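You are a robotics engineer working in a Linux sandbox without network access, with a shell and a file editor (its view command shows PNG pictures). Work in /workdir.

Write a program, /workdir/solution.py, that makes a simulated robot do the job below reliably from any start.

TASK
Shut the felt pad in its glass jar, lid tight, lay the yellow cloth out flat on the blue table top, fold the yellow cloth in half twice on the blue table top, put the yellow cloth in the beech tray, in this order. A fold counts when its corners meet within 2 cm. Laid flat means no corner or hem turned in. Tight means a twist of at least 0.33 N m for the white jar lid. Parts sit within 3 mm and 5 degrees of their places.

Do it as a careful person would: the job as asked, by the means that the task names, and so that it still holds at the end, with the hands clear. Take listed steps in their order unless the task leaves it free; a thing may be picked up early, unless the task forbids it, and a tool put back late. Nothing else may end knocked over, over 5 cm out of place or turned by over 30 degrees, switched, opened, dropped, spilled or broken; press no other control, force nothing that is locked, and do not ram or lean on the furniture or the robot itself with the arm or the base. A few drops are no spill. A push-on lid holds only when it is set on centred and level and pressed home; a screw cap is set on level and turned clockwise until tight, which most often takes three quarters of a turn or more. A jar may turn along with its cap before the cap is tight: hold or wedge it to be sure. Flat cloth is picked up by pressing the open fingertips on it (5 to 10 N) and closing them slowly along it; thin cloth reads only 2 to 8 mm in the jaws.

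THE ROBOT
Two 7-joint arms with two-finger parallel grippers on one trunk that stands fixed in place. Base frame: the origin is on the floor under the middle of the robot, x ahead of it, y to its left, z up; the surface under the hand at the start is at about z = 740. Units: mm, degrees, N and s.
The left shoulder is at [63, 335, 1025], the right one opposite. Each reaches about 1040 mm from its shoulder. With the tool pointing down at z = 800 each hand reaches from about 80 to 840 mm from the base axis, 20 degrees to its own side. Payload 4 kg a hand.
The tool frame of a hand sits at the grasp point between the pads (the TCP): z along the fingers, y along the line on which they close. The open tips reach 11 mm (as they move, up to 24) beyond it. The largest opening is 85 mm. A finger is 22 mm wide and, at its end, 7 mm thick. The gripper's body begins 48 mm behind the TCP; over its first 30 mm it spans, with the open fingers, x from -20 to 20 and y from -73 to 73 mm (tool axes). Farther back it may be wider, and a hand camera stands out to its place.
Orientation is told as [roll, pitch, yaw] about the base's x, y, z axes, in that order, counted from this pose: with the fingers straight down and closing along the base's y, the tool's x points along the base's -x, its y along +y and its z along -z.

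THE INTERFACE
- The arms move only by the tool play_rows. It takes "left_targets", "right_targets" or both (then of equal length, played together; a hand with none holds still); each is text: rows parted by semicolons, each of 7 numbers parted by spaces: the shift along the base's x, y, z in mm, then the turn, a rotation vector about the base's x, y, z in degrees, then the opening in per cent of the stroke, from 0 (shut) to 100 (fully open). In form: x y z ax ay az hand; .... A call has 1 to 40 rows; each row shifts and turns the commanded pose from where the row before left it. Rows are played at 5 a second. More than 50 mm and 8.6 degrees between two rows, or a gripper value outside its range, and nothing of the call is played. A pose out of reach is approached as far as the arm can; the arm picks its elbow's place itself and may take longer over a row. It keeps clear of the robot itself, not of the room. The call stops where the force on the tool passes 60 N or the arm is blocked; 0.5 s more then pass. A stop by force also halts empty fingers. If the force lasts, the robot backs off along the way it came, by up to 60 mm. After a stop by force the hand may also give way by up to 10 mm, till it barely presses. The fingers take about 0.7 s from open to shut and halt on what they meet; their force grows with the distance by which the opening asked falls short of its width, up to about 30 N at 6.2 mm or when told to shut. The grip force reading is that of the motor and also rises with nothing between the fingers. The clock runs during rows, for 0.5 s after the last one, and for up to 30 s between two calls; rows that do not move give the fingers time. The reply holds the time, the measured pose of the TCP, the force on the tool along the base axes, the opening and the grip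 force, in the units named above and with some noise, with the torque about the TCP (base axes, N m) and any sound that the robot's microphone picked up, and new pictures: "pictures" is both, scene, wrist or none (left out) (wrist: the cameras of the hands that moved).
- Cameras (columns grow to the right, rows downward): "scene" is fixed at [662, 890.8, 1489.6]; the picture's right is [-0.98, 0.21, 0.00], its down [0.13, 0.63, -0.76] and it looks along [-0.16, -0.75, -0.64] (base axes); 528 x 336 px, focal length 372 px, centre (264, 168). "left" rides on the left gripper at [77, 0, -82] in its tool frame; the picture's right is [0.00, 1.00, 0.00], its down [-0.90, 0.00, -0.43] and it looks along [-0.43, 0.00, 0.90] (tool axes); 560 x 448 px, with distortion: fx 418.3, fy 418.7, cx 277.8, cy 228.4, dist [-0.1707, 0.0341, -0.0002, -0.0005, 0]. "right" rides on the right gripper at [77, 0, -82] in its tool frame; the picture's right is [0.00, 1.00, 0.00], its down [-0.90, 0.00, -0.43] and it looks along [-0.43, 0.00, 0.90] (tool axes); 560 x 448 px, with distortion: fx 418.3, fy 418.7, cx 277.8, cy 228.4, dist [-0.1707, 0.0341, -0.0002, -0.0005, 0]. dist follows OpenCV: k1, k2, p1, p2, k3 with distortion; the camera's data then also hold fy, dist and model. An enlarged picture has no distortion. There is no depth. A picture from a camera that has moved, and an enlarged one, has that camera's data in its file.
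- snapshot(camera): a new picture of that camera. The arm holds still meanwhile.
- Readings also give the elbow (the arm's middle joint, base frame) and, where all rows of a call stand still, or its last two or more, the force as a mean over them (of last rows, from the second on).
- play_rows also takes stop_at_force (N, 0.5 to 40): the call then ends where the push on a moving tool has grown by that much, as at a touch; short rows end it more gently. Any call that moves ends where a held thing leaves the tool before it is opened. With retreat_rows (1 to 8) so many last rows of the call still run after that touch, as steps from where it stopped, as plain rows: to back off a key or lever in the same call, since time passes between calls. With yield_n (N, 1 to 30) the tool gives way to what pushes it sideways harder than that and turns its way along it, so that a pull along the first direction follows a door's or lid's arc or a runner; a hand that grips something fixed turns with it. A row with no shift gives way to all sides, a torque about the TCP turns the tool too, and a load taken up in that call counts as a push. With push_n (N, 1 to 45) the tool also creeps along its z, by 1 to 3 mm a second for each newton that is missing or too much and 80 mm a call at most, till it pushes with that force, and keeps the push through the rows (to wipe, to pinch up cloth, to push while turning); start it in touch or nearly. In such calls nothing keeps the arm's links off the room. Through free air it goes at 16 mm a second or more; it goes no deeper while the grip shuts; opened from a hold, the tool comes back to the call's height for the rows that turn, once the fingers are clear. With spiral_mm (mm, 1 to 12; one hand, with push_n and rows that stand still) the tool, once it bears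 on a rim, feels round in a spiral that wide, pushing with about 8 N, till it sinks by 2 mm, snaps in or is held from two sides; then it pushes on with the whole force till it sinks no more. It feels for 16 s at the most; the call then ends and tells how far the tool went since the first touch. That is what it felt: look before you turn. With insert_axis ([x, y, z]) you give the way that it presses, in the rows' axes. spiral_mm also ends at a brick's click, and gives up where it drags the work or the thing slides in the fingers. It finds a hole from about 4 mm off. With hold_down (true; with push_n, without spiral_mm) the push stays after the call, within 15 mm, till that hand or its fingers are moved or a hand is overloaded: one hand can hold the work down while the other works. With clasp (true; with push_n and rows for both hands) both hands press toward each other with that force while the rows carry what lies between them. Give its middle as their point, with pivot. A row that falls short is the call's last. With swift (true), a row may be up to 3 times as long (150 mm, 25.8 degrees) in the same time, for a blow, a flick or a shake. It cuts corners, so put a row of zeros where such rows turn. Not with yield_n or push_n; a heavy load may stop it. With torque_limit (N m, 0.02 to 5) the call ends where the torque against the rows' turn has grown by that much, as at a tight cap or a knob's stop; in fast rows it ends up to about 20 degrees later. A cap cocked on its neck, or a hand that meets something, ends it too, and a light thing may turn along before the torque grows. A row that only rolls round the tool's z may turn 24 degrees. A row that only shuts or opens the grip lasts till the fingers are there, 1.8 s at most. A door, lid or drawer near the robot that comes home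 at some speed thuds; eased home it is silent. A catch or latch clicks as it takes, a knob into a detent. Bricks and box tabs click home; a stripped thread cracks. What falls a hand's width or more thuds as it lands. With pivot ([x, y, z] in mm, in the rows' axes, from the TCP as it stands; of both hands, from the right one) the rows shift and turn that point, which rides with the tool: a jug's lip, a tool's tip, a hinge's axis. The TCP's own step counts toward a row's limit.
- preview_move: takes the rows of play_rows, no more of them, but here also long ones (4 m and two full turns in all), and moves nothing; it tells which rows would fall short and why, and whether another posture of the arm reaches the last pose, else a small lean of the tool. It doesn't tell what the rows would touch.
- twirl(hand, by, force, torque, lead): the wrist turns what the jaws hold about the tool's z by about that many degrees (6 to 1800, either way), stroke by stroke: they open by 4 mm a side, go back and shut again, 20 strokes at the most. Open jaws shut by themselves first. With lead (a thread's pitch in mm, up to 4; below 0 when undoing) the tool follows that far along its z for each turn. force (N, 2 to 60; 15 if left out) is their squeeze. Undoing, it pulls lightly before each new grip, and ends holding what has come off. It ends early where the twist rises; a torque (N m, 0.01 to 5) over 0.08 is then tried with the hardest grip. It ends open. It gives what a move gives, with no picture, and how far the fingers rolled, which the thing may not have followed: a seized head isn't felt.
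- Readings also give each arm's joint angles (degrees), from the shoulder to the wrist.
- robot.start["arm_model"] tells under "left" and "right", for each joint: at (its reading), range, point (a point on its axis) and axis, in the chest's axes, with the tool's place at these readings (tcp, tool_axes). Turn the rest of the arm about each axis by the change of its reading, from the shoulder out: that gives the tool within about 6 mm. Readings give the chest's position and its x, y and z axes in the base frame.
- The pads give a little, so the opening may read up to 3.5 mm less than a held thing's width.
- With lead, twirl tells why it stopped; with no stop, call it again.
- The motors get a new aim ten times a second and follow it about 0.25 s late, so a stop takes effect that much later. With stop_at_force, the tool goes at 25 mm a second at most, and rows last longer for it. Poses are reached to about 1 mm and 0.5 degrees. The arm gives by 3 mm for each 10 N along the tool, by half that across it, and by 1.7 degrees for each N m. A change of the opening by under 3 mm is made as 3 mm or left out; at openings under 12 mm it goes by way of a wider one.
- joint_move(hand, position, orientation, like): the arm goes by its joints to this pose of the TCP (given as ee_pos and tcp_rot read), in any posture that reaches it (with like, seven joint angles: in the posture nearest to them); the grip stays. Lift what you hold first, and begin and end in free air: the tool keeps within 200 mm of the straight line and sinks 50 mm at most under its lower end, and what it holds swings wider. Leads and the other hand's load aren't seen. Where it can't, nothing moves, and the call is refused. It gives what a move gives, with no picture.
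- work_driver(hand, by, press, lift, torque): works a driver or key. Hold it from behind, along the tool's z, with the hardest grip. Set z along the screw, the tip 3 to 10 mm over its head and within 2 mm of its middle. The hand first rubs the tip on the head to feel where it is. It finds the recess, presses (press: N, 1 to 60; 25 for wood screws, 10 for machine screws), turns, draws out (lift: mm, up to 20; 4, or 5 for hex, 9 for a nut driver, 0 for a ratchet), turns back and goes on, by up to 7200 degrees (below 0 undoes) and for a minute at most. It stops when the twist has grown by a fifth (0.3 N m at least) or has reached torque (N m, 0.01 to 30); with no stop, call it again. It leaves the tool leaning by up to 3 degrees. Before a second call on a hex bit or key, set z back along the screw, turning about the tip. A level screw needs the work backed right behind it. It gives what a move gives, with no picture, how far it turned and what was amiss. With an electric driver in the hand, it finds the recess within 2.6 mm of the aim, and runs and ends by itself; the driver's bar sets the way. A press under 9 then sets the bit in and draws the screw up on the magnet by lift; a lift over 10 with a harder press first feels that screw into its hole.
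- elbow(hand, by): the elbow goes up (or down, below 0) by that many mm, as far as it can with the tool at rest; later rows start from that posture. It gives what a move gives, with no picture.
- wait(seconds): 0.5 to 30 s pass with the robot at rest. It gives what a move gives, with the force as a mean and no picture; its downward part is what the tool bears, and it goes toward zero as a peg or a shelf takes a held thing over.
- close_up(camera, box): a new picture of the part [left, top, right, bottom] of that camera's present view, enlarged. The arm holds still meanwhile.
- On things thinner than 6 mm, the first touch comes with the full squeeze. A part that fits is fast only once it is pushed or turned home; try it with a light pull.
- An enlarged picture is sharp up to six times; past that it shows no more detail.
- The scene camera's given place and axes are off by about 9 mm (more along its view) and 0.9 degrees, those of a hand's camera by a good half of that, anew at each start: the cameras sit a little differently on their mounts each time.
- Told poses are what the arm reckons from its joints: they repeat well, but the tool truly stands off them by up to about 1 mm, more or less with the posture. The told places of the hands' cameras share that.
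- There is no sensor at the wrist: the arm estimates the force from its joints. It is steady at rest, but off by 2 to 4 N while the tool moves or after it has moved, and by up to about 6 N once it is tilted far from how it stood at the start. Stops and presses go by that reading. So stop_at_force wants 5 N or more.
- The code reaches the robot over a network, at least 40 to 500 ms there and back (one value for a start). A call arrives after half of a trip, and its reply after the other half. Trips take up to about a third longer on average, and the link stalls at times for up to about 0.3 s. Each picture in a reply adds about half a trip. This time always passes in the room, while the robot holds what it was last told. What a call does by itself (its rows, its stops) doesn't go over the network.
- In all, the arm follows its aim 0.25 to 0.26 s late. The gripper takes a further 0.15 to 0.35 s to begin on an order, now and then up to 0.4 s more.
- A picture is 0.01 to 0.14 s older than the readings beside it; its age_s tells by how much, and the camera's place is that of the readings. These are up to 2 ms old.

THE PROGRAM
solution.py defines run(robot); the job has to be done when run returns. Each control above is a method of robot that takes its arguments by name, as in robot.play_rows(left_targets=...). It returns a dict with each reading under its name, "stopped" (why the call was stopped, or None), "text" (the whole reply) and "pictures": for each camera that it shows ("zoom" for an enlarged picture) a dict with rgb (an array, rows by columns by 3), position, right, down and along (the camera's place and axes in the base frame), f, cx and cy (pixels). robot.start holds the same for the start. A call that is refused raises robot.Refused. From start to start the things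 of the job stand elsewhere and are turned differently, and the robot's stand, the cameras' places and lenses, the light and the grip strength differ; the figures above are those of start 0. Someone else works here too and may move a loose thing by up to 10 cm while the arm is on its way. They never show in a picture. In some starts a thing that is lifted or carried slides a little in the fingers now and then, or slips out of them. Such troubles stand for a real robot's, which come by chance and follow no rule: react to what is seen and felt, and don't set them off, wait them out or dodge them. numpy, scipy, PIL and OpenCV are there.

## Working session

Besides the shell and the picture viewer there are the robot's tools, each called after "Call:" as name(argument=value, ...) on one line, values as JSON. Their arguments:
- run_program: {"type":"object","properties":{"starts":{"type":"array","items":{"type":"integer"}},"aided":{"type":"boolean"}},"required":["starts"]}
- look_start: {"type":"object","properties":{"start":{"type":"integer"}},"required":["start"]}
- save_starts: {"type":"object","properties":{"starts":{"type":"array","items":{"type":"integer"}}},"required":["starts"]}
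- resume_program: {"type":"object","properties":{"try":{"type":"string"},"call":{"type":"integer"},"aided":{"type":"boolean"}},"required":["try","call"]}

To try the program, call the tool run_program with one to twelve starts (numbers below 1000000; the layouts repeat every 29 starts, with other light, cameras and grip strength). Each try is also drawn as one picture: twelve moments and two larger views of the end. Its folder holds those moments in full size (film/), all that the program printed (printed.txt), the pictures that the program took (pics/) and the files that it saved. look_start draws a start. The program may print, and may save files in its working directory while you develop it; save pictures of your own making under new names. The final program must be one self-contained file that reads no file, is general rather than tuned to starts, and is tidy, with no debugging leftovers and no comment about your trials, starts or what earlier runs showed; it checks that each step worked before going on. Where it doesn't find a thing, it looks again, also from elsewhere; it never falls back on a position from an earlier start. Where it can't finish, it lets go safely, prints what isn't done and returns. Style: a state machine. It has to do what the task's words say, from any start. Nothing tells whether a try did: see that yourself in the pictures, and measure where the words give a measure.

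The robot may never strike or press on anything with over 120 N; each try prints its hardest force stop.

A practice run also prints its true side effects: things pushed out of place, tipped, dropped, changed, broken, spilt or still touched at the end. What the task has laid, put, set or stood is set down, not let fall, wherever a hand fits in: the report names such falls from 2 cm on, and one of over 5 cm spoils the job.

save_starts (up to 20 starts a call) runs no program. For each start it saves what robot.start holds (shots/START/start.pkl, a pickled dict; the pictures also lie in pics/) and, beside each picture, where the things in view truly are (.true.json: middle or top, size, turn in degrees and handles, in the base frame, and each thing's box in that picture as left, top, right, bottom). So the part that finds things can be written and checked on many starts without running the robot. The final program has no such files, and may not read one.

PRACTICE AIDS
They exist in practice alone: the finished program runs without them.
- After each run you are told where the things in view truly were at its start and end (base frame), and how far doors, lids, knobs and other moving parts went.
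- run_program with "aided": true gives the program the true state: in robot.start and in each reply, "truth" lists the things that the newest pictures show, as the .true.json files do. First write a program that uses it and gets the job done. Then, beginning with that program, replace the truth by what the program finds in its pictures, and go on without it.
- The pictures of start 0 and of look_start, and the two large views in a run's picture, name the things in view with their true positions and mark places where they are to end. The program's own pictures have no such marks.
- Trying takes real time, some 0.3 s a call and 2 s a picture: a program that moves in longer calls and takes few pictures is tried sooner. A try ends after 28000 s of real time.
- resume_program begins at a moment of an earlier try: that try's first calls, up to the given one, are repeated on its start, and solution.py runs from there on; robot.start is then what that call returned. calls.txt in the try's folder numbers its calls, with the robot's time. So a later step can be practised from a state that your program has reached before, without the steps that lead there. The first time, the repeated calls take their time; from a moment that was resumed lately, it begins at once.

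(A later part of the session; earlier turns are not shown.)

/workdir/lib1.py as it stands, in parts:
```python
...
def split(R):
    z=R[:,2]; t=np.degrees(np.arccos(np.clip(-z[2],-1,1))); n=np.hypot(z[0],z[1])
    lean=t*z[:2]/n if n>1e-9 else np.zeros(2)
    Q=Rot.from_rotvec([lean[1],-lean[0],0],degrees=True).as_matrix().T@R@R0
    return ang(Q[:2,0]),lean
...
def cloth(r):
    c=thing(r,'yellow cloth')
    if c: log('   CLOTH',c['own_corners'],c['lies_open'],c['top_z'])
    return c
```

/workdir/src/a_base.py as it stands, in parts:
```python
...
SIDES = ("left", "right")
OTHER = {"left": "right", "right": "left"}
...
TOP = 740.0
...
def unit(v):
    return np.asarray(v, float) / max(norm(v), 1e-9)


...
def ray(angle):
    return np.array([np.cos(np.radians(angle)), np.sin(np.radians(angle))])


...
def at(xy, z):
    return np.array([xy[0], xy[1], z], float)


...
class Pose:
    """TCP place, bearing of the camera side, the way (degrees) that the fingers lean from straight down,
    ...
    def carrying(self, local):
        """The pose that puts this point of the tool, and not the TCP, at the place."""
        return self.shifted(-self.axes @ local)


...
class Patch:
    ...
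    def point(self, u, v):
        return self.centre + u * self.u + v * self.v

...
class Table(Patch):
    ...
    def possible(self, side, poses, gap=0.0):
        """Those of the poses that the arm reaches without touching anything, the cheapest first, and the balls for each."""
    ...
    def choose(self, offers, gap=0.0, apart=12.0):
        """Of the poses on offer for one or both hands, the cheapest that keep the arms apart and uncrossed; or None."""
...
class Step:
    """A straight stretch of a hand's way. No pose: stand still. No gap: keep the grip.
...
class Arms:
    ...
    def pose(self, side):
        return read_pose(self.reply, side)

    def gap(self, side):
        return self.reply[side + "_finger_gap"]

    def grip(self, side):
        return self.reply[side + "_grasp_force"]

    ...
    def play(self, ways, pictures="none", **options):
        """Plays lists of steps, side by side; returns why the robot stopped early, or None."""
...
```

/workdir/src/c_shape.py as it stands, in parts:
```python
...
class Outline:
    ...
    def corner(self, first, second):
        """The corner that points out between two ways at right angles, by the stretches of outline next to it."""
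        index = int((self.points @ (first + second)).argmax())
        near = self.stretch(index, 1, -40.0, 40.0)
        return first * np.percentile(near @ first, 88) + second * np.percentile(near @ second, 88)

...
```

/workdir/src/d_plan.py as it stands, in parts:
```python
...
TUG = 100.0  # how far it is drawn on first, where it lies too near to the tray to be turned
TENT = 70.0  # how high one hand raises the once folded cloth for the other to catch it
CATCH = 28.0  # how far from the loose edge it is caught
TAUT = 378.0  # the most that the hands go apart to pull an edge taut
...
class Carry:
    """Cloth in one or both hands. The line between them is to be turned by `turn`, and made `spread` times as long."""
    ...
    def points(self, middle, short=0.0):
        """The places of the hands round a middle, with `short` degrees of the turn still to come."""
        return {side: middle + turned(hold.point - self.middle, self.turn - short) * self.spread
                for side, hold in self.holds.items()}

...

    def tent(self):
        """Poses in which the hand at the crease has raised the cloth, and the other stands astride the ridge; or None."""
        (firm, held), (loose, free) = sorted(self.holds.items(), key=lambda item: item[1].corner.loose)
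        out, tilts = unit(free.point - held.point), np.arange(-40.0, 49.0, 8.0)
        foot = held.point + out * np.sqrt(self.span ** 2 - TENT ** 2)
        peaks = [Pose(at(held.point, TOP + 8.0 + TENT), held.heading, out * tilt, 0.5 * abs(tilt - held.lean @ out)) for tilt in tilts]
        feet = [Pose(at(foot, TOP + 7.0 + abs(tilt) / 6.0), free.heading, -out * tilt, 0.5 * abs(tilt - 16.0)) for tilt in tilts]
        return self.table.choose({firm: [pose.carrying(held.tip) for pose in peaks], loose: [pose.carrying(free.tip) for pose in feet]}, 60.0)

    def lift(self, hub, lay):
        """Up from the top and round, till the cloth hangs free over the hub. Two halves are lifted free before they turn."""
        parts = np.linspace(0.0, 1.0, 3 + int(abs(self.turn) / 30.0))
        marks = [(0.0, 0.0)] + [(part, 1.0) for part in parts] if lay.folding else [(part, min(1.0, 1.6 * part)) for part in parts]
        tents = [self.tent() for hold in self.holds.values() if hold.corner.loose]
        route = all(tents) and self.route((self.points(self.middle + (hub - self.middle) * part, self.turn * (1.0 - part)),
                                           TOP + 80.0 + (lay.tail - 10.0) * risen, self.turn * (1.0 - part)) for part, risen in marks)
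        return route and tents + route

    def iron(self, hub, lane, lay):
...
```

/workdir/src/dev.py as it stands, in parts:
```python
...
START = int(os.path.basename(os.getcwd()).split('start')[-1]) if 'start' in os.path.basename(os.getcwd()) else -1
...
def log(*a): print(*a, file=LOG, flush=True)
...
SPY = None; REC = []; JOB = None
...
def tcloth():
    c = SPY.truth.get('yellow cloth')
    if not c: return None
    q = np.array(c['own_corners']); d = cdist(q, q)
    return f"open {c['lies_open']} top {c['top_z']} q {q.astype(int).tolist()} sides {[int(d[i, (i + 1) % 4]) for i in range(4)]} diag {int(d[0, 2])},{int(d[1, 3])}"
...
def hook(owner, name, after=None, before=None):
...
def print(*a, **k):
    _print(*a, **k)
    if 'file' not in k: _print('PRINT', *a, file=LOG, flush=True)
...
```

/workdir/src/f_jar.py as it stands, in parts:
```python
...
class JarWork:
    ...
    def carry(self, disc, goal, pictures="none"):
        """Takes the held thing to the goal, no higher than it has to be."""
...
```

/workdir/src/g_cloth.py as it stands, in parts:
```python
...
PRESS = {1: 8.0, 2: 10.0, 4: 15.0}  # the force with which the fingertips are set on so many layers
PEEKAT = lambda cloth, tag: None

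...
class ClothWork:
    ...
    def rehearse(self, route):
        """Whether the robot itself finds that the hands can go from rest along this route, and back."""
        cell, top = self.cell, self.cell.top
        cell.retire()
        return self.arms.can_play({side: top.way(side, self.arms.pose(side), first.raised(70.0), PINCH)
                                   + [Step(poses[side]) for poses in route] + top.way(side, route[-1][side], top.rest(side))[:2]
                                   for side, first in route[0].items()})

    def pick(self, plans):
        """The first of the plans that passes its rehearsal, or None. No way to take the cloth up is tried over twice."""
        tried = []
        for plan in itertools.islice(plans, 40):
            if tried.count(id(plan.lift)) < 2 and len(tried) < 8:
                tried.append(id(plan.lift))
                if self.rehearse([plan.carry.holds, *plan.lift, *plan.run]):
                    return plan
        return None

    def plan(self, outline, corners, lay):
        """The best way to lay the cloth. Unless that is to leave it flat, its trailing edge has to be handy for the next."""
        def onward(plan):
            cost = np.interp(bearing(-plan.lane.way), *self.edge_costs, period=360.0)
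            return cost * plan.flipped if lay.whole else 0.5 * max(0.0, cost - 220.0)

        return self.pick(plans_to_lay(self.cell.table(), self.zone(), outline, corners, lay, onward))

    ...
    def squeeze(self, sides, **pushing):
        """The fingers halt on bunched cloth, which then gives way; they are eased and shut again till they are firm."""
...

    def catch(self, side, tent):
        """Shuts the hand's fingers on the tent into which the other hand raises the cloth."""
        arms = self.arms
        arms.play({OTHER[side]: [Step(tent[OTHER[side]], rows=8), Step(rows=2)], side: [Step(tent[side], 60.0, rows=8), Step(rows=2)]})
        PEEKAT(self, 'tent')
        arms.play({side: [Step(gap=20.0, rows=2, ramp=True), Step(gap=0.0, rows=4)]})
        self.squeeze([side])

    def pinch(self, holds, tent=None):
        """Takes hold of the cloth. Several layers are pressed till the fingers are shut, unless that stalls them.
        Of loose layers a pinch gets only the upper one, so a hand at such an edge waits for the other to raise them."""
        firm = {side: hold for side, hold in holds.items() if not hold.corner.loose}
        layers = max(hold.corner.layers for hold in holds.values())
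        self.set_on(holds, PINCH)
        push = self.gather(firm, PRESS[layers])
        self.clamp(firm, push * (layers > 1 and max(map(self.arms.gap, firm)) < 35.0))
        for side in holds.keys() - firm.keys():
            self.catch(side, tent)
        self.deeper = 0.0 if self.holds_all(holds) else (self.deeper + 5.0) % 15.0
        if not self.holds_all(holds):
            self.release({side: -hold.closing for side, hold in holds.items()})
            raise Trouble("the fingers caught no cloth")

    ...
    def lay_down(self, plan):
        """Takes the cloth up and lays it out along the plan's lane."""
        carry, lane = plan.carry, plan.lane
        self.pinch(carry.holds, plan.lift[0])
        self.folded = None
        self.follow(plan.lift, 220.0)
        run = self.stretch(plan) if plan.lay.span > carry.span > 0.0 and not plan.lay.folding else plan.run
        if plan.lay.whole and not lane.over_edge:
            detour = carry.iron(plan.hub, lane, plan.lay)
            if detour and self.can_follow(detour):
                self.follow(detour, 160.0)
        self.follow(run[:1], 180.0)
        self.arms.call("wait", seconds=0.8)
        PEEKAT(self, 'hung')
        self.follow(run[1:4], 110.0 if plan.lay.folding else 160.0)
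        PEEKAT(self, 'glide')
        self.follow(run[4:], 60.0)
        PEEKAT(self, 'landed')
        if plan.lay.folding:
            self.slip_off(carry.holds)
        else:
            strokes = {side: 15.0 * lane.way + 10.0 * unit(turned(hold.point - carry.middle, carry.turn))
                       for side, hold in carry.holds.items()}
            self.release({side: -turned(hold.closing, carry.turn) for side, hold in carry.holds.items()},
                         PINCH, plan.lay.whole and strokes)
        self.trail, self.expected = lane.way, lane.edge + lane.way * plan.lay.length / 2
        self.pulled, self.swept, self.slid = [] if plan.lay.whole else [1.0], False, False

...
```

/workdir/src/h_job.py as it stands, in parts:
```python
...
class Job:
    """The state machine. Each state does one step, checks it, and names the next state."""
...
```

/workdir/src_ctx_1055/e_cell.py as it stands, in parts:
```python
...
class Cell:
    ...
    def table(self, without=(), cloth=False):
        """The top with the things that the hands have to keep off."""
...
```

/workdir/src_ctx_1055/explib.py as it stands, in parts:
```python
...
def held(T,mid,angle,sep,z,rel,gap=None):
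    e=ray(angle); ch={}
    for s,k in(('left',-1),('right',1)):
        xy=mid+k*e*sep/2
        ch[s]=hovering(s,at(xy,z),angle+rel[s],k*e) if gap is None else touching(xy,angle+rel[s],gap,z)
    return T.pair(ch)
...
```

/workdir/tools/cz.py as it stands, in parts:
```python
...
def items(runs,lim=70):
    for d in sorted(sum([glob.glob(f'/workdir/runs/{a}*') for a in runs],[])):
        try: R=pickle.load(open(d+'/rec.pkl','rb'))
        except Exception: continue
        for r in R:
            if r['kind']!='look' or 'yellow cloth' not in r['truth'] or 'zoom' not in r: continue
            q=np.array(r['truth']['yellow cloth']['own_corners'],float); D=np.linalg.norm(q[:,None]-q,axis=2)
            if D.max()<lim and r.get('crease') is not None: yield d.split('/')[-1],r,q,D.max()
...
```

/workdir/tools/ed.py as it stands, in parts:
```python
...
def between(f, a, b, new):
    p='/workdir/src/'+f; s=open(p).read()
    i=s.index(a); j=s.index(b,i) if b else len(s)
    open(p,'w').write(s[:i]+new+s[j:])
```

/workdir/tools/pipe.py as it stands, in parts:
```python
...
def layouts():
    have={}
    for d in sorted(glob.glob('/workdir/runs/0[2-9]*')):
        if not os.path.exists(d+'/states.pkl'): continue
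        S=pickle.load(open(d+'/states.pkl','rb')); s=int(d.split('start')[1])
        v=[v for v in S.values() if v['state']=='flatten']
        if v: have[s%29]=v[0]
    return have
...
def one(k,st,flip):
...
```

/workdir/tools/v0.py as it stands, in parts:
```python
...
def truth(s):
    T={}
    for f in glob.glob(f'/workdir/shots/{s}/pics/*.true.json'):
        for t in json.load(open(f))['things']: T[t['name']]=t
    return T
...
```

```bash
cd /workdir; cat src/a_base.py | sed -n 150,429p; cat tools/pipe.py
```

```text
def postures(side, poses):
    """For each pose, with the elbow up: whether the arm reaches it, its joint angles, and balls that enclose it."""
    p, axes = np.array([pose.p for pose in poses]), np.array([pose.axes for pose in poses])
    span = p - WRIST * axes[:, :, 2] - SHOULDER[side]
    d = np.linalg.norm(span, axis=1, keepdims=True)
    along = np.clip((UPPER_ARM ** 2 - FOREARM ** 2 + d * d) / (2 * d), 0.0, UPPER_ARM)
    upper = span / d * along + units(UP - span * span[:, 2:] / d ** 2) * np.sqrt(UPPER_ARM ** 2 - along ** 2)
    fore = units(span - upper)
    hinge = units(np.cross(UP, span))
    bend = units(np.cross(fore, axes[:, :, 2]))
    bend[(bend * hinge).sum(1) < -0.3] *= -1.0
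    mirror = 1.0 if side == "left" else -1.0
    joints = np.column_stack([
        -mirror * np.degrees(np.arctan2(span[:, 1], span[:, 0])), turn_about(UP, upper, hinge), np.zeros(len(p)),
        turn_about(upper, fore, hinge), mirror * turn_about(hinge, bend, fore), turn_about(fore, axes[:, :, 2], bend),
        mirror * turn_about(-bend, axes[:, :, 1], axes[:, :, 2])])
    reached = (d[:, 0] > 255.0) & (d[:, 0] < 722.0) & (np.abs(joints[:, [0, 5, 6]]) < [125.0, 110.0, 160.0]).all(1)
    links = [SHOULDER[side] + upper * part for part in (0.0, 0.2, 0.4, 0.6, 0.8, 1.0)]
    links += [SHOULDER[side] + upper + (span - upper) * part for part in (0.2, 0.4, 0.6, 0.8)]
    centres = np.concatenate([p[:, None] + np.einsum("nij,kj->nki", axes, HAND[:, :3]), np.stack(links, 1)], 1)
    return reached, joints, centres


def arm_gaps(left, right, tips=True):
    """The gap between the two arms, for each pairing of their sets of balls; with or without the fingertips."""
    apart = cdist(left.reshape(-1, 3), right.reshape(-1, 3)).reshape(len(left), len(RADII), len(right), len(RADII))
    skip = 0 if tips else 1
    return (apart - RADII[:, None, None] - RADII)[:, skip:, :, skip:].min(axis=(1, 3))


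@dataclass
class Patch:
    """A level rectangle with the axes u and v."""
    centre: np.ndarray
    u: np.ndarray
    half: np.ndarray

    @property
    def v(self):
        return left_of(self.u)

    def point(self, u, v):
        return self.centre + u * self.u + v * self.v

    @property
    def corners(self):
        return np.array([self.point(*self.half * signs) for signs in ((-1, -1), (1, -1), (1, 1), (-1, 1))])

    def local(self, xy):
        return (np.asarray(xy, float)[..., :2] - self.centre) @ np.array([self.u, self.v]).T

    def margin(self, xy):
        """How far inside of the edges the outermost of these points lies."""
        return float((self.half - np.abs(self.local(xy))).min())

    def grid(self, step, border=0.0):
        """Places all over it, in columns along u and rows along v."""
        u, v = np.meshgrid(*(np.arange(-size, size + 1e-6, step) for size in self.half + border))
        return self.centre + u[..., None] * self.u + v[..., None] * self.v

    @staticmethod
    def around(points):
        """The smallest one round the points, with u along its longer side."""
        centre, size, angle = cv2.minAreaRect(np.asarray(points, np.float32))
        return Patch(np.array(centre), ray(angle + 90.0 * (size[0] < size[1])), np.array([max(size), min(size)]) / 2)


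@dataclass
class Table(Patch):
    """The blue top: u runs along it to the right, v away from the robot, where a wall stands behind it.
    What the hands have to keep off is given as upright cylinders: x, y, top, radius."""
    things: np.ndarray = field(default_factory=lambda: np.zeros((0, 4)))

    @staticmethod
    def around(points):
        top = Patch.around(points)
        return Table(top.centre, top.u if top.v @ top.centre > 0 else -top.u, top.half)

    def room(self, centres, radii):
        """For each set of balls, its distance from the nearest of the things."""
        if not len(self.things):
            return np.full(len(centres), np.inf)
        beside = cdist(centres.reshape(-1, 3)[:, :2], self.things[:, :2]).reshape(*centres.shape[:2], -1) - self.things[:, 3]
        above = centres[:, :, 2:] - self.things[:, 2]
        return (np.hypot(np.maximum(beside, 0.0), np.maximum(above, 0.0)) - radii[:, None]).min(axis=(1, 2))

    def possible(self, side, poses, gap=0.0):
        """Those of the poses that the arm reaches without touching anything, the cheapest first, and the balls for each."""
        if not poses:
            return [], []
        reached, joints, balls = postures(side, poses)
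        off_wall = (self.local(balls)[:, :, 1] + RADII).max(1) < self.half[1] + 6.0
        off_top = (balls[:, 1:, 2] - RADII[1:]).min(1) > TOP + 2.0
        off_stand = ((np.dstack([balls[:, :, 0], np.abs(balls[:, :, 1]), balls[:, :, 2]]) - STAND).max(2) > RADII).all(1)
        off_post = (np.linalg.norm(balls[:, :, :2], axis=2) > RADII + POST).all(1)
        kept = np.flatnonzero(reached & off_wall & off_top & off_stand & off_post)
        if not len(kept):
            return [], []
        fingers = np.array([[0.0, k * (gap / 2 + out), tip_length(gap) - back] for k in (-1, 1) for out, back in ((2, 9), (10, 36))])
        centres = np.array([poses[i].p + fingers @ poses[i].axes.T for i in kept])
        room = self.room(np.concatenate([centres, balls[kept, 1:len(HAND)]], 1),
                         np.concatenate([[10.0, 15.0, 10.0, 15.0], HAND[1:, 3]]))
        costs = np.maximum(0.0, [20.0 - room, 38.0 - joints[kept, 3], 0.8 * (joints[kept, 0] - 65.0)]).sum(0)
        found = [(replace(poses[i], cost=poses[i].cost + cost), i) for i, cost, free in zip(kept, costs, room) if free > 1.0]
        found.sort(key=lambda item: item[0].cost)
        return [pose for pose, _ in found], balls[[i for _, i in found]]

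    def rest(self, side):
        """Where an arm waits, out to its own side."""
        out = 1.0 if side == "left" else -1.0
        way = out * (25.0 + 1.3 * max(0.0, out * bearing(self.v)))
        return Pose(at(SHOULDER[side][:2] + 390.0 * ray(way), 1060.0), way)

    def first(self, side, poses, gap=0.0):
        """The cheapest possible one of the poses, with the other arm at rest; or None."""
        poses, balls = self.possible(side, list(poses), gap)
        resting = postures(OTHER[side], [self.rest(OTHER[side])])[2]
        return next((pose for pose, arm in zip(poses, balls) if arm_gaps(arm[None], resting)[0, 0] > 20.0), None)

    def clear(self, side, pose):
        """The pose taken up and back to where the hand can travel and turn."""
        back = max(0.0, self.local(pose.p)[1] - self.half[1] + 150.0)
        pose = pose.shifted(at(-back * self.v, max(0.0, TRAVEL - pose.p[2])))
        span = pose.p - WRIST * pose.axes[:, 2] - SHOULDER[side]
        return pose.shifted(at(-unit(span[:2]) * 1.2 * max(0.0, norm(span) - 712.0), 0.0))

    def way(self, side, start, goal, gap=STROKE):
        """The steps from one pose to another by way of free air."""
        return [Step(self.clear(side, start)), Step(self.clear(side, goal), gap, unwind=True), Step(goal)]

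    def choose(self, offers, gap=0.0, apart=12.0):
        """Of the poses on offer for one or both hands, the cheapest that keep the arms apart and uncrossed; or None."""
        if len(offers) == 1:
            found = {side: self.first(side, poses, gap) for side, poses in offers.items()}
            return found if all(found.values()) else None
        found = {side: self.possible(side, poses, gap) for side, poses in offers.items()}
        if not all(poses for poses, _ in found.values()):
            return None
        (left, left_balls), (right, right_balls) = ((found[side][0][:28], found[side][1][:28]) for side in SIDES)
        gaps = arm_gaps(left_balls, right_balls)
        cost = np.add.outer([pose.cost for pose in left], [pose.cost for pose in right])
        crossed = np.subtract.outer([pose.p[1] for pose in left], [pose.p[1] for pose in right]) < -120.0
        cost = cost + 0.6 * np.clip(apart + 30.0 - gaps, 0.0, None) + 1e6 * ((gaps < apart) | crossed)
        i, j = np.unravel_index(cost.argmin(), cost.shape)
        return None if cost[i, j] >= 1e6 else {"left": left[i], "right": right[j]}


# ---------------------------------------------------------------- motion

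@dataclass
class Step:
    """A straight stretch of a hand's way. No pose: stand still. No gap: keep the grip.
    The hand turns the short way round, unless it may `unwind` its wrist."""
    pose: Pose = None
    gap: float = None
    speed: float = 230.0
    rows: int = 1
    ramp: bool = False
    unwind: bool = False


def rows_between(start, goal, swing, first_gap, last_gap, count):
    """Rows of shift, turn and opening (mm) from one pose to another, the heading changing by `swing`."""
    rows, axes = [], start.axes
    for part in np.arange(1, count + 1) / count:
        tool = Pose(goal.p, start.heading + swing * part, start.lean + (goal.lean - start.lean) * part).axes
        rows.append([*(goal.p - start.p) / count, *Rotation.from_matrix(tool @ axes.T).as_rotvec(degrees=True),
                     first_gap + (last_gap - first_gap) * part])
        axes = tool
    return rows


def targets(rows, part):
    """A part of each hand's rows as the robot takes them."""
    def text(row):
        return " ".join(f"{x:.3f}" for x in (*row[:6], np.clip(100.0 * row[6] / STROKE, 0.0, 100.0)))

    return {side + "_targets": "; ".join(map(text, rows[side][part])) for side in rows}


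class Arms:
    """Plays ways of one or both hands as rows, and keeps the newest readings."""

    def __init__(self, robot):
        self.robot = robot
        self.reply = robot.start
        self.asked = {side: STROKE for side in SIDES}

    def pose(self, side):
        return read_pose(self.reply, side)

    def gap(self, side):
        return self.reply[side + "_finger_gap"]

    def grip(self, side):
        return self.reply[side + "_grasp_force"]

    def force(self, side):
        return np.array(self.reply[side + "_contact_force"], float)

    def call(self, control, **arguments):
        try:
            reply = getattr(self.robot, control)(**arguments)
        except self.robot.Refused as refusal:
            raise Trouble(f"{control} was refused: {refusal}")
        if "left_ee_pos" in reply:
            self.reply = reply
        return reply

    def play(self, ways, pictures="none", **options):
        """Plays lists of steps, side by side; returns why the robot stopped early, or None."""
        rows = self._rows(ways)
        self.asked.update({side: rows[side][-1][-1] for side in ways})
        total = len(next(iter(rows.values())))
        for first in range(0, total, 40):
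            reply = self.call("play_rows", pictures=pictures if first + 40 >= total else "none",
                              **targets(rows, slice(first, first + 40)), **options)
            if reply["stopped"]:
                return reply["stopped"]
        return None

    def can_play(self, ways):
        """Asks the robot whether its arms could go these ways from where they stand."""
        try:
            return "fall short" not in self.call("preview_move", **targets(self._rows(ways, coarse=True), slice(40)))["text"]
        except Trouble:
            return False

    def _rows(self, ways, coarse=False):
        now = {side: (self.pose(side), self._spin(side), self.asked[side]) for side in ways}
        rows = {side: [] for side in ways}
        for steps in itertools.zip_longest(*ways.values(), fillvalue=Step()):
            stretches, count = {}, 1
            for side, step in zip(ways, steps):
                start, start_spin, gap = now[side]
                goal = step.pose or start
                bend = wrap(azimuth(side, goal.p) - azimuth(side, start.p))
                swing = bend + spin(side, goal) - start_spin
                swing = swing if step.unwind else wrap(swing)
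                now[side] = (goal, start_spin + swing - bend, gap if step.gap is None else step.gap)
                turn = 6.0 * max(norm(row[3:6]) for row in rows_between(start, goal, swing, gap, gap, 6))
                wanted = turn / 45.0 if coarse else max(step.rows, norm(goal.p - start.p) / (step.speed / 5), turn / 7.6)
                count = max(count, int(np.ceil(wanted - 1e-6)))
                stretches[side] = (start, goal, swing, gap if step.ramp else now[side][2], now[side][2])
            for side in ways:
                rows[side] += rows_between(*stretches[side], count)
        return rows

    def _spin(self, side):
        """The hand's heading from its arm's azimuth, counted on the side that the last joint stands on."""
        pose = self.pose(side)
        joint = self.reply[side + "_joint angles"][6] * (-1.0 if side == "left" else 1.0)
        return joint + wrap(spin(side, pose) - joint)

    def go(self, ways, tolerance=6.0, **options):
        """Plays the ways through free air and makes sure that the hands got to their ends."""
        stopped = self.play(ways, **options)
        goals = {side: [step for step in way if step.pose][-1:] for side, way in ways.items()}
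        goals = {side: way for side, way in goals.items() if way}
        if not stopped and self._miss(goals) > tolerance:
            stopped = self.play(goals, **options)
        if stopped or self._miss(goals) > tolerance:
            raise Trouble(stopped or "a hand fell short of its aim")

    def _miss(self, goals):
        misses = [max(norm(way[0].pose.p - self.pose(side).p),
                      np.degrees(Rotation.from_matrix(way[0].pose.axes @ self.pose(side).axes.T).magnitude()))
                  for side, way in goals.items()]
        return max(misses, default=0.0)

    def twisted(self, side):
        """Whether the arm's joints have drifted far from those of its plain posture."""
        plain = postures(side, [self.pose(side)])[1][0]
        return np.abs(wrap(self.reply[side + "_joint angles"] - plain)).max() > 40.0

    def swing(self, side, pose):
        """Goes to a pose in free air by the joints, ending with the elbow up."""
        angles = Rotation.from_matrix(pose.axes @ np.diag([-1.0, 1.0, -1.0])).as_euler("xyz", degrees=True)
        self.call("joint_move", hand=side, position=pose.p.round(1).tolist(), orientation=angles.round(2).tolist(),
                  like=postures(side, [pose])[1][0].round(1).tolist())
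# ideal kinematic run-through per layout
import sys,glob,pickle,os
A=sys.argv[1:]
sys.argv=['x']; exec(open('/workdir/tools/fake.py').read().split("if __name__")[0])
class Fake2(Fake):
    def reply(s):
        r=Fake.reply(s)
        for h in SIDES: r[h+'_grasp_force']=30.
        return r
def rect(c,u,a,b): return Outline.through(Patch(np.array(c),np.array(u),np.array([a,b])/2).corners)
def layouts():
    have={}
    for d in sorted(glob.glob('/workdir/runs/0[2-9]*')):
        if not os.path.exists(d+'/states.pkl'): continue
        S=pickle.load(open(d+'/states.pkl','rb')); s=int(d.split('start')[1])
        v=[v for v in S.values() if v['state']=='flatten']
        if v: have[s%29]=v[0]
    return have
def make(st):
    st=fancy(st); R=Fake2(); job=Job(R)
    vars(job.cell).update(st['cell']); vars(job).update(st['job'])
    R.P={h:(job.cell.top.rest(h).p,job.cell.top.rest(h).axes) for h in SIDES}; job.cell.arms.reply=R.reply()
    return job
def one(k,st,flip):
    job=make(st); c=job.cloth; T=job.cell.top; Z=c.zone(); P=[]; f=c.lay_down; c.lay_down=lambda p:(P.append(p),f(p)); out=[f'{k:2d} {"uv"[flip]} z{2*Z.half[0]:.0f}']
    dims=FLAT[::-1] if flip else FLAT
    O=rect(Z.point(0,-12),T.u,*dims); c.trail=T.v; t=time.time()

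    I=[]; g=Carry.iron
    def spy(*a): r=g(*a); I.append(len(r)); return r
    Carry.iron=spy
    def tell(): p=P[-1]; out.append(f"[{'I%d '%I.pop() if I else ''}{p.carry.span:.0f} t{p.carry.turn:.0f}{'f'*p.flipped} w{wrap(bearing(p.lane.way)-bearing(T.u)):.0f} c{p.cost:.0f} {'/'.join(str(int(norm(h.lean))) for h in p.carry.holds.values())} @{T.local(p.lane.edge).astype(int)}]"); return p
    try:
        # far hem tucked: needs two lays
        O=rect(Z.point(0,-12),T.u,*dims)
        for i in range(0):
            job.cell.outline=O; c.spread_out(O); p=tell()
            w=CLOTH.sum()-p.lay.length
            if not p.flipped and (p.lane.over_edge or i and abs(p.carry.turn)<10): O=rect(p.lane.edge+p.lane.way*p.lay.length/2,left_of(p.lane.way),w,p.lay.length); break
            O=rect(p.lane.edge+p.lane.way*(p.lay.length/2+13),left_of(p.lane.way),w,p.lay.length-26)
        out.append('F1')
        if not c.fold(O):
            d=c.handy_shift(O)
            if d is None:
                job.cell.outline=O; c.spread_out(O); tell(); return out+['NOFOLD1']
            out.append(f'slide {T.local(T.centre+d).astype(int)} {c.slide(O,d)}'); O=Outline(O.points+d)
            if not c.fold(O): return out+['NOFOLD1']
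        p=tell(); O=rect(p.lane.edge+p.lane.way*p.lay.length/2,left_of(p.lane.way),p.lay.width,p.lay.length)
        if not c.fold(O): return out+['NOFOLD2']
        p=tell(); O=rect(p.lane.edge+p.lane.way*p.lay.length/2,left_of(p.lane.way),p.lay.width,p.lay.length)
        direct=len(routes_to_tow(job.cell.table(),O,c.folded.crease,partial(tows,T,job.cell.tray)))
        out.append(f'direct {direct}')
        if c.tow(O,tugs): O=Outline(O.points+p.lane.way*TUG)
        else: out.append('notug')
        out.append('stow' if c.tow(O,partial(tows,T,job.cell.tray)) else 'NOSTOW')
    except Trouble as e: out.append('TROUBLE '+str(e))
    Carry.iron=g
    return out+[f'{time.time()-t:.0f}s']
if __name__=='__main__':
    L=layouts()
    from multiprocessing import Pool
    with Pool(2) as pool:
        for o in pool.starmap(one,[(k,L[k],f) for k in sorted(L) for f in (0,1) if not A or str(k) in A]): print(' '.join(o))
```

```bash
cd /workdir; sed -n 1,150p src/a_base.py; cat src/c_shape.py
```

```text
"""Shut the pad in its jar, lay the cloth flat, fold it twice and put it in the tray."""
import contextlib
import heapq
import itertools
import time
from dataclasses import dataclass, field, replace
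from functools import cached_property, lru_cache, partial

import cv2
import numpy as np
from scipy import ndimage
from scipy.optimize import least_squares
from scipy.spatial.distance import cdist
from scipy.spatial.transform import Rotation

SIDES = ("left", "right")
OTHER = {"left": "right", "right": "left"}
SHOULDER = {"left": np.array([63.0, 335.0, 1025.0]), "right": np.array([63.0, -335.0, 1025.0])}
UPPER_ARM, FOREARM, WRIST = 420.8, 314.3, 309.5
STROKE = 85.0
TOP = 740.0
TRAVEL = TOP + 150.0
CAMERA = np.array([77.0, 0.0, -82.0])
UP = np.array([0.0, 0.0, 1.0])
DOWN = [0.0, 0.0, -1.0]
BLUE_TINTS = np.array([-0.28, -0.38])
TRAY_RIM, TRAY_FLOOR, TRAY_HALF = TOP + 35.0, TOP + 6.0, np.array([130.0, 125.0])
TOP_HALF = np.array([500.0, 232.0])
CLOTH = np.array([376.0, 347.0])  # its sides as it mostly lies
FLAT = np.array([375.0, 354.0])  # and without any ripple
PINCH = 50.0  # the opening with which the fingers are set on it

# Balls (x, y, z, radius) in the tool frame that enclose a hand and its camera.
HAND = np.array([[0, 0, 8, 16], [0, 45, -55, 28], [0, -45, -55, 28], [0, 0, -125, 42], [-38, 0, -105, 24],
                 [80, 0, -100, 24], [55, 22, -155, 30], [55, -22, -155, 30], [0, 0, -220, 46],
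                 [0, 0, -WRIST, 52]], float)
RADII = np.concatenate([HAND[:, 3], [76.0], np.full(9, 60.0)])  # with those round the shoulder and the links
STAND = np.array([165.0, 470.0, 890.0])  # the front, the ends and the top of the plate that the arms stand on
POST = 45.0  # the room to be left round the robot's middle


class Trouble(Exception):
    """A step did not work; the state machine decides how to go on."""


# ---------------------------------------------------------------- geometry

def norm(v):
    return float(np.linalg.norm(v))


def unit(v):
    return np.asarray(v, float) / max(norm(v), 1e-9)


def wrap(angle):
    return (angle + 180.0) % 360.0 - 180.0


def bearing(v):
    return float(np.degrees(np.arctan2(v[1], v[0])))


def ray(angle):
    return np.array([np.cos(np.radians(angle)), np.sin(np.radians(angle))])


def left_of(v):
    return np.array([-v[1], v[0]])


def turned(v, angle):
    c, s = ray(angle)
    return c * np.asarray(v) + s * left_of(v)


def at(xy, z):
    return np.array([xy[0], xy[1], z], float)


def tip_length(gap):
    """How far the fingertips stand beyond the TCP at this opening."""
    return float(np.interp(gap, [0, 25, 40, 58, 72, 85], [24, 23.4, 22, 19, 15.5, 11]))


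def leaning(lean):
    return cv2.Rodrigues(np.radians([lean[1], -lean[0], 0.0]))[0]


@lru_cache(maxsize=50000)
def tool_axes(heading, *lean):
    c, s = ray(heading)
    return leaning(lean) @ np.array([[c, s, 0.0], [s, -c, 0.0], [0.0, 0.0, -1.0]])


@dataclass
class Pose:
    """TCP place, bearing of the camera side, the way (degrees) that the fingers lean from straight down,
    and how much the pose is disliked where there is a choice."""
    p: np.ndarray
    heading: float
    lean: np.ndarray = (0.0, 0.0)
    cost: float = 0.0

    def __post_init__(self):
        self.p, self.lean = np.array(self.p, float), np.array(self.lean, float)

    @property
    def axes(self):
        return tool_axes(float(self.heading), *self.lean.tolist())

    @staticmethod
    def of(p, axes):
        z = axes[:, 2]
        lean = np.degrees(np.arctan2(norm(z[:2]), -z[2])) * unit(z[:2])
        return Pose(p, bearing((leaning(lean).T @ axes)[:, 0]), lean)

    def shifted(self, d):
        return replace(self, p=self.p + d)

    def raised(self, dz):
        return self.shifted(UP * dz)

    def carrying(self, local):
        """The pose that puts this point of the tool, and not the TCP, at the place."""
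        return self.shifted(-self.axes @ local)


def read_pose(reply, side):
    turn = Rotation.from_euler("xyz", reply[side + "_tcp_rot"], degrees=True).as_matrix()
    return Pose.of(reply[side + "_ee_pos"], turn @ np.diag([-1.0, 1.0, -1.0]))


def azimuth(side, p):
    return bearing(np.asarray(p)[:2] - SHOULDER[side][:2])


def spin(side, pose):
    return wrap(pose.heading - azimuth(side, pose.p))


def turn_about(a, b, axis):
    return np.degrees(np.arctan2((np.cross(a, b) * axis).sum(-1), (a * b).sum(-1)))


def units(vectors):
    return vectors / np.maximum(np.linalg.norm(vectors, axis=-1, keepdims=True), 1e-9)


def postures(side, poses):


def find_tray(view, table):
    """The tray by its rim, or None if it does not show whole."""
    xy = table.grid(2.0, 30.0)
    wood = ndimage.binary_fill_holes(view.sample(view.wooden, xy, TRAY_RIM) > 0.5)
    found = blobs(cv2.morphologyEx(wood.astype(np.uint8), cv2.MORPH_OPEN,
                                   cv2.getStructuringElement(cv2.MORPH_ELLIPSE, (31, 31))))
    tray = Patch.around(xy[found[0][:, 1], found[0][:, 0]]) if found else None
    return replace(tray, half=TRAY_HALF) if tray and np.abs(tray.half - TRAY_HALF).max() < 15.0 else None


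@dataclass
class Corner:
    """A place on the cloth's outline to take it by: the way along the line to be held, the way into the cloth,
    and the best angle between the latter and the line on which the fingers close. The fingers stand `inset` along
    that line, the outer one `outer` into the cloth. An `exact` pinch can't be turned or shifted to fit.
    Folded cloth has several `layers`, which are `loose` where no crease joins them. The hand may `roll` as it closes."""
    point: np.ndarray
    along: np.ndarray
    inward: np.ndarray
    angle: float = 0.0
    inset: float = 9.0
    outer: float = 7.0
    exact: bool = False
    layers: int = 1
    loose: bool = False
    roll: float = 0.0


@dataclass
class Outline:
    """The cloth's outline, anticlockwise at steps of 2 mm, whether all of it showed, and in which view and on which level."""
    points: np.ndarray
    whole: bool = True
    view: View = None
    level: float = TOP

    @staticmethod
    def through(points, *seen):
        points = np.vstack([points, points[:1]])
        lengths = np.concatenate([[0.0], np.cumsum(np.linalg.norm(np.diff(points, axis=0), axis=1))])
        marks = np.arange(0.0, lengths[-1], 2.0)
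        return Outline(np.column_stack([np.interp(marks, lengths, points[:, k]) for k in (0, 1)]), *seen)

    @staticmethod
    def find(view, table, level=TOP + 2.0):
        xy = table.grid(1.0, 60.0)
        yellow = ndimage.binary_closing(view.yellow, iterations=2)
        yellow &= ndimage.binary_dilation(ndimage.binary_erosion(yellow, iterations=2), iterations=5)
        found = blobs(view.sample(yellow, xy, level) > 0.5, least=2500)
        if not found:
            return None
        rows, columns = found[0][::-1, 1], found[0][::-1, 0]
        hidden = view.sample(ndimage.binary_dilation(view.hidden, iterations=3), xy[rows, columns][None], level)[0] > 0
        on_top = (np.abs(table.local(xy[rows, columns])) < table.half - 8.0).all(1)
        points = ndimage.gaussian_filter1d(xy[rows, columns], 1.2, axis=0, mode="wrap")
        return Outline.through(points, not (hidden & on_top).any(), view, level)

    @property
    def share(self):
        """The part of the cloth's full area that the outline encloses."""
        return cv2.contourArea(self.points.astype(np.float32)) / CLOTH.prod()

    @property
    def middle(self):
        moments = cv2.moments(self.points.astype(np.float32))
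        return np.array([moments["m10"], moments["m01"]]) / moments["m00"]

    def depth(self, xy):
        """How far inside of the outline a place lies."""
        return cv2.pointPolygonTest(self.points.astype(np.float32), (float(xy[0]), float(xy[1])), True)

    def stretch(self, index, sense, start, end):
        """The points from start to end mm on from the index, forward (sense 1) or back (sense -1)."""
        return self.points[(index + sense * np.arange(int(start / 2), int(end / 2) + 1)) % len(self.points)]

    def way(self, index, sense, start=6.0, end=36.0):
        """The way that the outline takes from the index."""
        run = self.stretch(index, sense, start, end)
        return unit(run[len(run) // 2:].mean(0) - run[:len(run) // 2].mean(0))

    def angle(self, index):
        """The inner angle of the outline at the index."""
        return (bearing(self.way(index, -1)) - bearing(self.way(index, 1))) % 360.0

    def tips(self, reach=7, apart=17):
        """The indices of the outline's outer corners, judged over `reach` steps to each side and so many steps apart."""
        before, after = self.points - np.roll(self.points, reach, 0), np.roll(self.points, -reach, 0) - self.points
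        turns = wrap(np.degrees(np.arctan2(after[:, 1], after[:, 0]) - np.arctan2(before[:, 1], before[:, 0])))
        return np.flatnonzero((turns > 25.0) & (turns == ndimage.maximum_filter1d(turns, apart, mode="wrap")))

    def stagger(self, corner):
        """How far apart the tips of the layers show round this corner of a folded cloth."""
        tips = self.points[self.tips(3, 7)]
        tips = tips[np.linalg.norm(tips - corner, axis=1) < 70.0]
        return cdist(tips, tips).max() if len(tips) else np.inf

    def shortfall(self, corner, inward, along):
        """How far inward of a corner the top layer ends, told by the straight shadow that its edge casts on those below."""
        view, depths, runs = self.view, np.arange(-6.0, 52.0, 0.5), np.arange(14.0, 70.0)[:, None]
        cloth, steps = ndimage.binary_erosion(ndimage.binary_closing(view.yellow, iterations=2)), []
        for slope in np.linspace(-0.24, 0.24, 13):
            xy = corner + (depths + slope * (runs - 6.0))[..., None] * inward + runs[..., None] * along
            inside = ndimage.minimum_filter1d(view.sample(cloth, xy, self.level), 9) > 0.9
            rises = ndimage.gaussian_filter1d(view.sample(view.light, xy, self.level), 2.0, order=1)
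            steps.append(np.percentile(rises * inside, 35, axis=0))
        steps = np.max(steps, axis=0)
        return depths[(steps > 0.01) & (steps == ndimage.maximum_filter1d(steps, 7))].max(initial=0.0)

    def straight(self, index, sense):
        """For how many mm the outline runs on from the index without a bend."""
        run = self.stretch(index, sense, 0.0, 410.0) - self.points[index]
        bows = np.abs(run @ left_of(units(run).T)) * (np.arange(len(run))[:, None] <= np.arange(len(run)))
        bent = bows.max(0) > 4.0 + 0.035 * np.linalg.norm(run, axis=1)
        return 2.0 * (np.argmax(bent) - 1 if bent.any() else len(run) - 1)

    def corner(self, first, second):
        """The corner that points out between two ways at right angles, by the stretches of outline next to it."""
        index = int((self.points @ (first + second)).argmax())
        near = self.stretch(index, 1, -40.0, 40.0)
        return first * np.percentile(near @ first, 88) + second * np.percentile(near @ second, 88)

    def corners(self):
        """The four corners of a roughly square-cornered outline, anticlockwise, starting with a long side."""
        box = Patch.around(self.points)
        return np.array([self.corner(box.u * i, box.v * j) for i, j in ((-1, -1), (1, -1), (1, 1), (-1, 1))])


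def sides_of(corners):
    return np.linalg.norm(np.roll(corners, -1, 0) - corners, axis=1)


def side_corners(corners, k):
    """The two corners of the side from the k-th corner of a rectangle to the next."""
    along = unit(corners[(k + 1) % 4] - corners[k])
    return [Corner(corners[k], along, left_of(along)), Corner(corners[(k + 1) % 4], -along, left_of(along))]
```

```bash
cd /workdir; cat > /tmp/dbg.py <<'EOF'
import sys
sys.argv=['x']; src=open('/workdir/tools/pipe.py').read().split("\nif __name__=='__main__':\n    L=layouts()")[0]; exec(src)
L=layouts(); seen=set()
g=Carry.tent
def spy(self):
    r=g(self)
    key=id(self.holds)
    if key not in seen:
        seen.add(key); T=self.table
        (firm, held), (loose, free) = sorted(self.holds.items(), key=lambda item: item[1].corner.loose)
        out, tilts = unit(free.point - held.point), np.arange(-64.0, 65.0, 8.0)
        foot = held.point + out * np.sqrt(self.span ** 2 - TENT ** 2)
        a=[t for t in tilts if T.possible(firm,[Pose(at(held.point, TOP + 8.0 + TENT), held.heading, out * t).carrying(held.tip)],60.)[0]]
        b=[t for t in tilts if T.possible(loose,[Pose(at(foot, TOP + 7.0 + abs(t) / 6.0), free.heading, -out * t).carrying(free.tip)],60.)[0]]
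        print(bool(r), firm, held.point.round(), 'tilt', round(held.lean@out), 'cam', round(ray(held.heading)@out), a[:1],a[-1:], loose, free.point.round(), 'tilt', round(-free.lean@out), 'cam', round(-ray(free.heading)@out), b[:1], b[-1:], 'span', round(self.span))
    return r
Carry.tent=spy
for k in (10,15):
  for f in (0,1): print(one(k,L[k],f))
EOF
time python /tmp/dbg.py
```

```text
False right [326. 452.] tilt 32 cam 1 [np.float64(32.0)] [np.float64(56.0)] left [429. 554.] tilt 0 cam -1 [np.float64(-24.0)] [np.float64(48.0)] span 145
False right [326. 452.] tilt 32 cam -1 [np.float64(32.0)] [np.float64(48.0)] left [429. 554.] tilt 0 cam -1 [np.float64(-24.0)] [np.float64(48.0)] span 145
False right [326. 452.] tilt 32 cam -1 [np.float64(32.0)] [np.float64(48.0)] left [429. 554.] tilt -8 cam 1 [np.float64(-16.0)] [np.float64(-8.0)] span 145
False right [326. 452.] tilt 39 cam 1 [np.float64(32.0)] [np.float64(56.0)] left [429. 554.] tilt -8 cam 1 [np.float64(-16.0)] [np.float64(-8.0)] span 145
['10 u z449', 'F1', 'slide [44 54] True', '[332 t90f w-90 c351 24/40 @[-121  -23]]', 'NOFOLD2']
['10 v z449', 'F1', '[I0 333 t-89 w-180 c375 0/31 @[ -5 -22]]', 'NOFOLD1']
True right [413. 372.] tilt 24 cam -1 [np.float64(24.0)] [np.float64(64.0)] left [519. 477.] tilt 0 cam -1 [np.float64(-64.0)] [np.float64(48.0)] span 149
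True right [413. 372.] tilt 24 cam 1 [np.float64(24.0)] [np.float64(64.0)] left [519. 477.] tilt 8 cam -1 [np.float64(-64.0)] [np.float64(48.0)] span 149
True right [413. 372.] tilt 24 cam -1 [np.float64(24.0)] [np.float64(64.0)] left [519. 477.] tilt 8 cam 1 [np.float64(-24.0)] [np.float64(8.0)] span 149
True right [413. 372.] tilt 40 cam 1 [np.float64(24.0)] [np.float64(64.0)] left [519. 477.] tilt 8 cam 1 [np.float64(-24.0)] [np.float64(8.0)] span 149
['15 u z517', 'F1', '[332 t90f w-90 c251 16/32 @[-58 -25]]', '[149 t-0 w0 c221 0/24 @[-291  -59]]', 'direct 8', 'stow', '11s']
['15 v z517', 'F1', '[I0 333 t-89 w-180 c353 0/31 @[  3 -24]]', 'NOFOLD1']
real	0m35.879s
user	0m35.069s
sys	0m0.980s
```

```bash
cd /workdir; cat > /tmp/e.py <<'EOF'
import sys; sys.path.insert(0,'/workdir/tools'); from ed import *
D='/workdir/src/d_plan.py'; G='/workdir/src/g_cloth.py'
sub(D,'''TENT = 70.0  # how high one hand raises the once folded cloth for the other to catch it
''','''TENTS = (70.0, 95.0, 45.0)  # how high one hand raises the once folded cloth for the other to catch it, in the order of choice
''')
between(D,'    def tent(self):','    def lift(self, hub, lay):','''    @property
    def loose(self):
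        return any(hold.corner.loose for hold in self.holds.values())

    def tent(self, height):
        """Poses in which the hand at the crease has raised the cloth, and the other stands astride the ridge; or None."""
        (firm, held), (loose, free) = sorted(self.holds.items(), key=lambda item: item[1].corner.loose)
        out, tilts = unit(free.point - held.point), np.arange(-40.0, 57.0, 8.0)
        foot = held.point + out * np.sqrt(max(0.0, self.span ** 2 - height ** 2))
        peaks = [Pose(at(held.point, TOP + 8.0 + height), held.heading, out * tilt, 0.5 * abs(tilt - held.lean @ out)) for tilt in tilts]
        feet = [Pose(at(foot, TOP + 7.0 + abs(tilt) / 6.0), free.heading, -out * tilt, 0.5 * abs(tilt - 16.0)) for tilt in tilts]
        return self.table.choose({firm: [pose.carrying(held.tip) for pose in peaks], loose: [pose.carrying(free.tip) for pose in feet]},
                                 60.0, apart=0.0)

    def tents(self):
        """The tent for the first catch and the one for a second, as far as they are needed and can be had."""
        return list(itertools.islice(filter(None, map(self.tent, TENTS)), 2)) if self.loose else []

''')
sub(D,'''        tents = [self.tent() for hold in self.holds.values() if hold.corner.loose]
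        route = all(tents) and self.route((self.points(self.middle + (hub - self.middle) * part, self.turn * (1.0 - part)),
                                           TOP + 80.0 + (lay.tail - 10.0) * risen, self.turn * (1.0 - part)) for part, risen in marks)
        return route and tents + route
''','''        if self.loose and not self.tents():
            return None
        return self.route((self.points(self.middle + (hub - self.middle) * part, self.turn * (1.0 - part)),
                           TOP + 80.0 + (lay.tail - 10.0) * risen, self.turn * (1.0 - part)) for part, risen in marks)
''')
sub(G,'self.rehearse([plan.carry.holds, *plan.lift, *plan.run])','self.rehearse([plan.carry.holds, *plan.carry.tents(), *plan.lift, *plan.run])')
between(G,'    def catch(self, side, tent):','        """Takes hold of the cloth.','''    def catch(self, side, tents):
        """Shuts the hand's fingers on the tent into which the other hand raises the cloth; anew if they feel one layer only."""
        arms = self.arms
        for tent in tents:
            if arms.gap(side) < 20.0:
                arms.play({side: [Step(gap=60.0, rows=4)]})
            arms.play({OTHER[side]: [Step(tent[OTHER[side]], rows=8), Step(rows=2)], side: [Step(tent[side], 60.0, rows=8), Step(rows=2)]})
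            PEEKAT(self, 'tent')
            arms.play({side: [Step(gap=20.0, rows=2, ramp=True), Step(gap=0.0, rows=4)]})
            self.squeeze([side])
            PEEKAT(self, 'caught')
            if arms.gap(side) > TWO_LAYERS:
                return

    def pinch(self, holds, tents=()):
''')
sub(G,'self.catch(side, tent)','self.catch(side, tents)')
sub(G,'self.pinch(carry.holds, plan.lift[0])','self.pinch(carry.holds, carry.tents())')
sub(G,'PEEKAT = lambda','TWO_LAYERS = 3.3  # the jaws read more than this on a ridge of two layers\nPEEKAT = lambda')
EOF
python /tmp/e.py
cat > src/exp24.py <<'EOF'

STOP = lambda name, clock: name in ('flatten', 'unfold') and clock > 640 or clock > 860
K = START // 29
TENTS = [(70.0, 95.0, 45.0), (95.0, 110.0, 70.0), (55.0, 85.0, 45.0)][K % 3]
CATCH = [28.0, 40.0][K // 3 % 2]
log('VARIANT', TENTS, CATCH)
MODE = dict(tags=(), pics=())
def PEEKAT(c, tag):
    A = c.arms
    if tag not in MODE['tags'] + MODE['pics']: return
    if tag in MODE['pics']:
        cv2.imwrite(f'my_{SPY.n:03d}_{tag}.png', np.vstack([SPY.snapshot(camera=s)['pictures'][s]['rgb'][:, :, ::-1] for s in SIDES]))
    else: SPY.snapshot(camera='scene')
    log('   now', tag, *[f"{s[0]} {A.gap(s)}/{A.grip(s):.0f}" for s in SIDES], tcloth())
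def _lay(c, p):
    MODE.update(tags=('hung', 'landed') if p.lay.folding else (), pics=('tent', 'caught'))
hook(ClothWork, 'lay_down', before=_lay)
hook(ClothWork, 'tow', before=lambda *a: MODE.update(tags=('shut', 'opened')))
hook(ClothWork, 'sweep', before=lambda *a: MODE.update(tags=()))
def _true_redo(self, o, limit):
    who = sys._getframe(1).f_code.co_name
    q = np.array(SPY.truth['yellow cloth']['own_corners'], float); D = np.sort(cdist(q, q)[np.triu_indices(4, 1)])
    return who == 'check' or (D[1] > 45 if who == 'second_fold' else D[-1] > 32)
Job.worth_redoing = _true_redo
EOF
tools/b.sh dev.py exp24.py; time python tools/pipe.py 10 18 21; for s in 47 134 163 192 250 279 50 108 137 166 253 282 76 79 221 224 308 311 337 340; do echo -n "$s:$((s/29%3))$((s/29/3%2)) "; done; grep -h STATE runs/077_start221/log.txt | head -30
```

```text
2492 solution.py
10 u z449 F1 slide [44 54] True [332 t90f w-90 c351 24/40 @[-121  -23]] NOFOLD2
10 v z449 F1 [I0 333 t-89 w-180 c375 0/31 @[ -5 -22]] NOFOLD1
18 u z450 F1 [332 t-0 w0 c190 24/31 @[-210  -31]] [149 t45f w-45 c159 8/0 @[-178   13]] direct 8 stow 12s
18 v z450 F1 [332 t-0f w-90 c86 0/0 @[-117  -21]] [149 t-0 w0 c154 0/16 @[-250 -115]] direct 12 stow 8s
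21 u z517 F1 [332 t0 w0 c79 0/0 @[-177    0]] [149 t-68 w22 c163 24/0 @[-192  -58]] direct 12 stow 10s
21 v z517 F1 [332 t0 w90 c77 0/0 @[-136 -153]] [149 t0f w0 c110 0/8 @[-205    0]] direct 13 stow 9s
47:10 134:11 163:21 192:00 250:20 279:01 50:10 108:01 137:11 166:21 253:20 282:01 76:20 79:20 221:10 224:10 308:11 311:11 337:21 340:21 STATE begin n=0 t=0 real=0
STATE search n=3 t=16.6 real=12
STATE calibrate n=9 t=28.2 real=28
STATE stand_jar n=19 t=50.9 real=53
STATE calibrate n=19 t=50.9 real=53
STATE pad n=29 t=73.4 real=75
STATE pad n=40 t=101.5 real=99
STATE lid n=40 t=101.5 real=99
STATE tighten n=55 t=146.5 real=143
STATE park n=100 t=292.5 real=319
STATE flatten n=108 t=313.9 real=337
STATE flatten n=134 t=380.3 real=506
STATE flatten n=161 t=445.4 real=604
STATE flatten n=175 t=473.2 real=633
STATE second_fold n=196 t=528.0 real=740
STATE stow n=223 t=608.2 real=937
STATE check n=246 t=669.1 real=1068
STATE unfold n=250 t=673.1 real=1075
STATE flatten n=268 t=721.9 real=1211
STATE flatten n=294 t=786.5 real=1352
STATE flatten n=308 t=816.9 real=1391
STATE flatten n=330 t=848.4 real=1430
STATE flatten n=348 t=878.5 real=1466
STATE flatten n=361 t=904.7 real=1487
STATE second_fold n=382 t=965.3 real=1593
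STATE stow n=410 t=1051.2 real=1780
STATE check n=433 t=1107.7 real=1870
STATE unfold n=437 t=1111.7 real=1874
STATE flatten n=454 t=1159.6 real=1995
STATE flatten n=482 t=1227.4 real=2153
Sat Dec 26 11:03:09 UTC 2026Traceback (most recent call last):
  File "/tmp/e.py", line 3, in <module>
    sub(D,'''TENT = 70.0  # how high one hand raises the once folded cloth for the other to catch it
    ~~~^^^^^^^^^^^^^^^^^^^^^^^^^^^^^^^^^^^^^^^^^^^^^^^^^^^^^^^^^^^^^^^^^^^^^^^^^^^^^^^^^^^^^^^^^^^^^
    ''','''TENTS = (70.0, 95.0, 45.0)  # how high one hand raises the once folded cloth for the other to catch it, in the order of choice
    ^^^^^^^^^^^^^^^^^^^^^^^^^^^^^^^^^^^^^^^^^^^^^^^^^^^^^^^^^^^^^^^^^^^^^^^^^^^^^^^^^^^^^^^^^^^^^^^^^^^^^^^^^^^^^^^^^^^^^^^^^^^^^^^^^^^^^
    ''')
    ^^^^
  File "/workdir/tools/ed.py", line 2, in sub
    p='/workdir/src/'+f; s=open(p).read()
                           ~~~~^^^
FileNotFoundError: [Errno 2] No such file or directory: '/workdir/src//workdir/src/d_plan.py'

real	0m27.500s
user	0m51.123s
sys	0m2.004s
```

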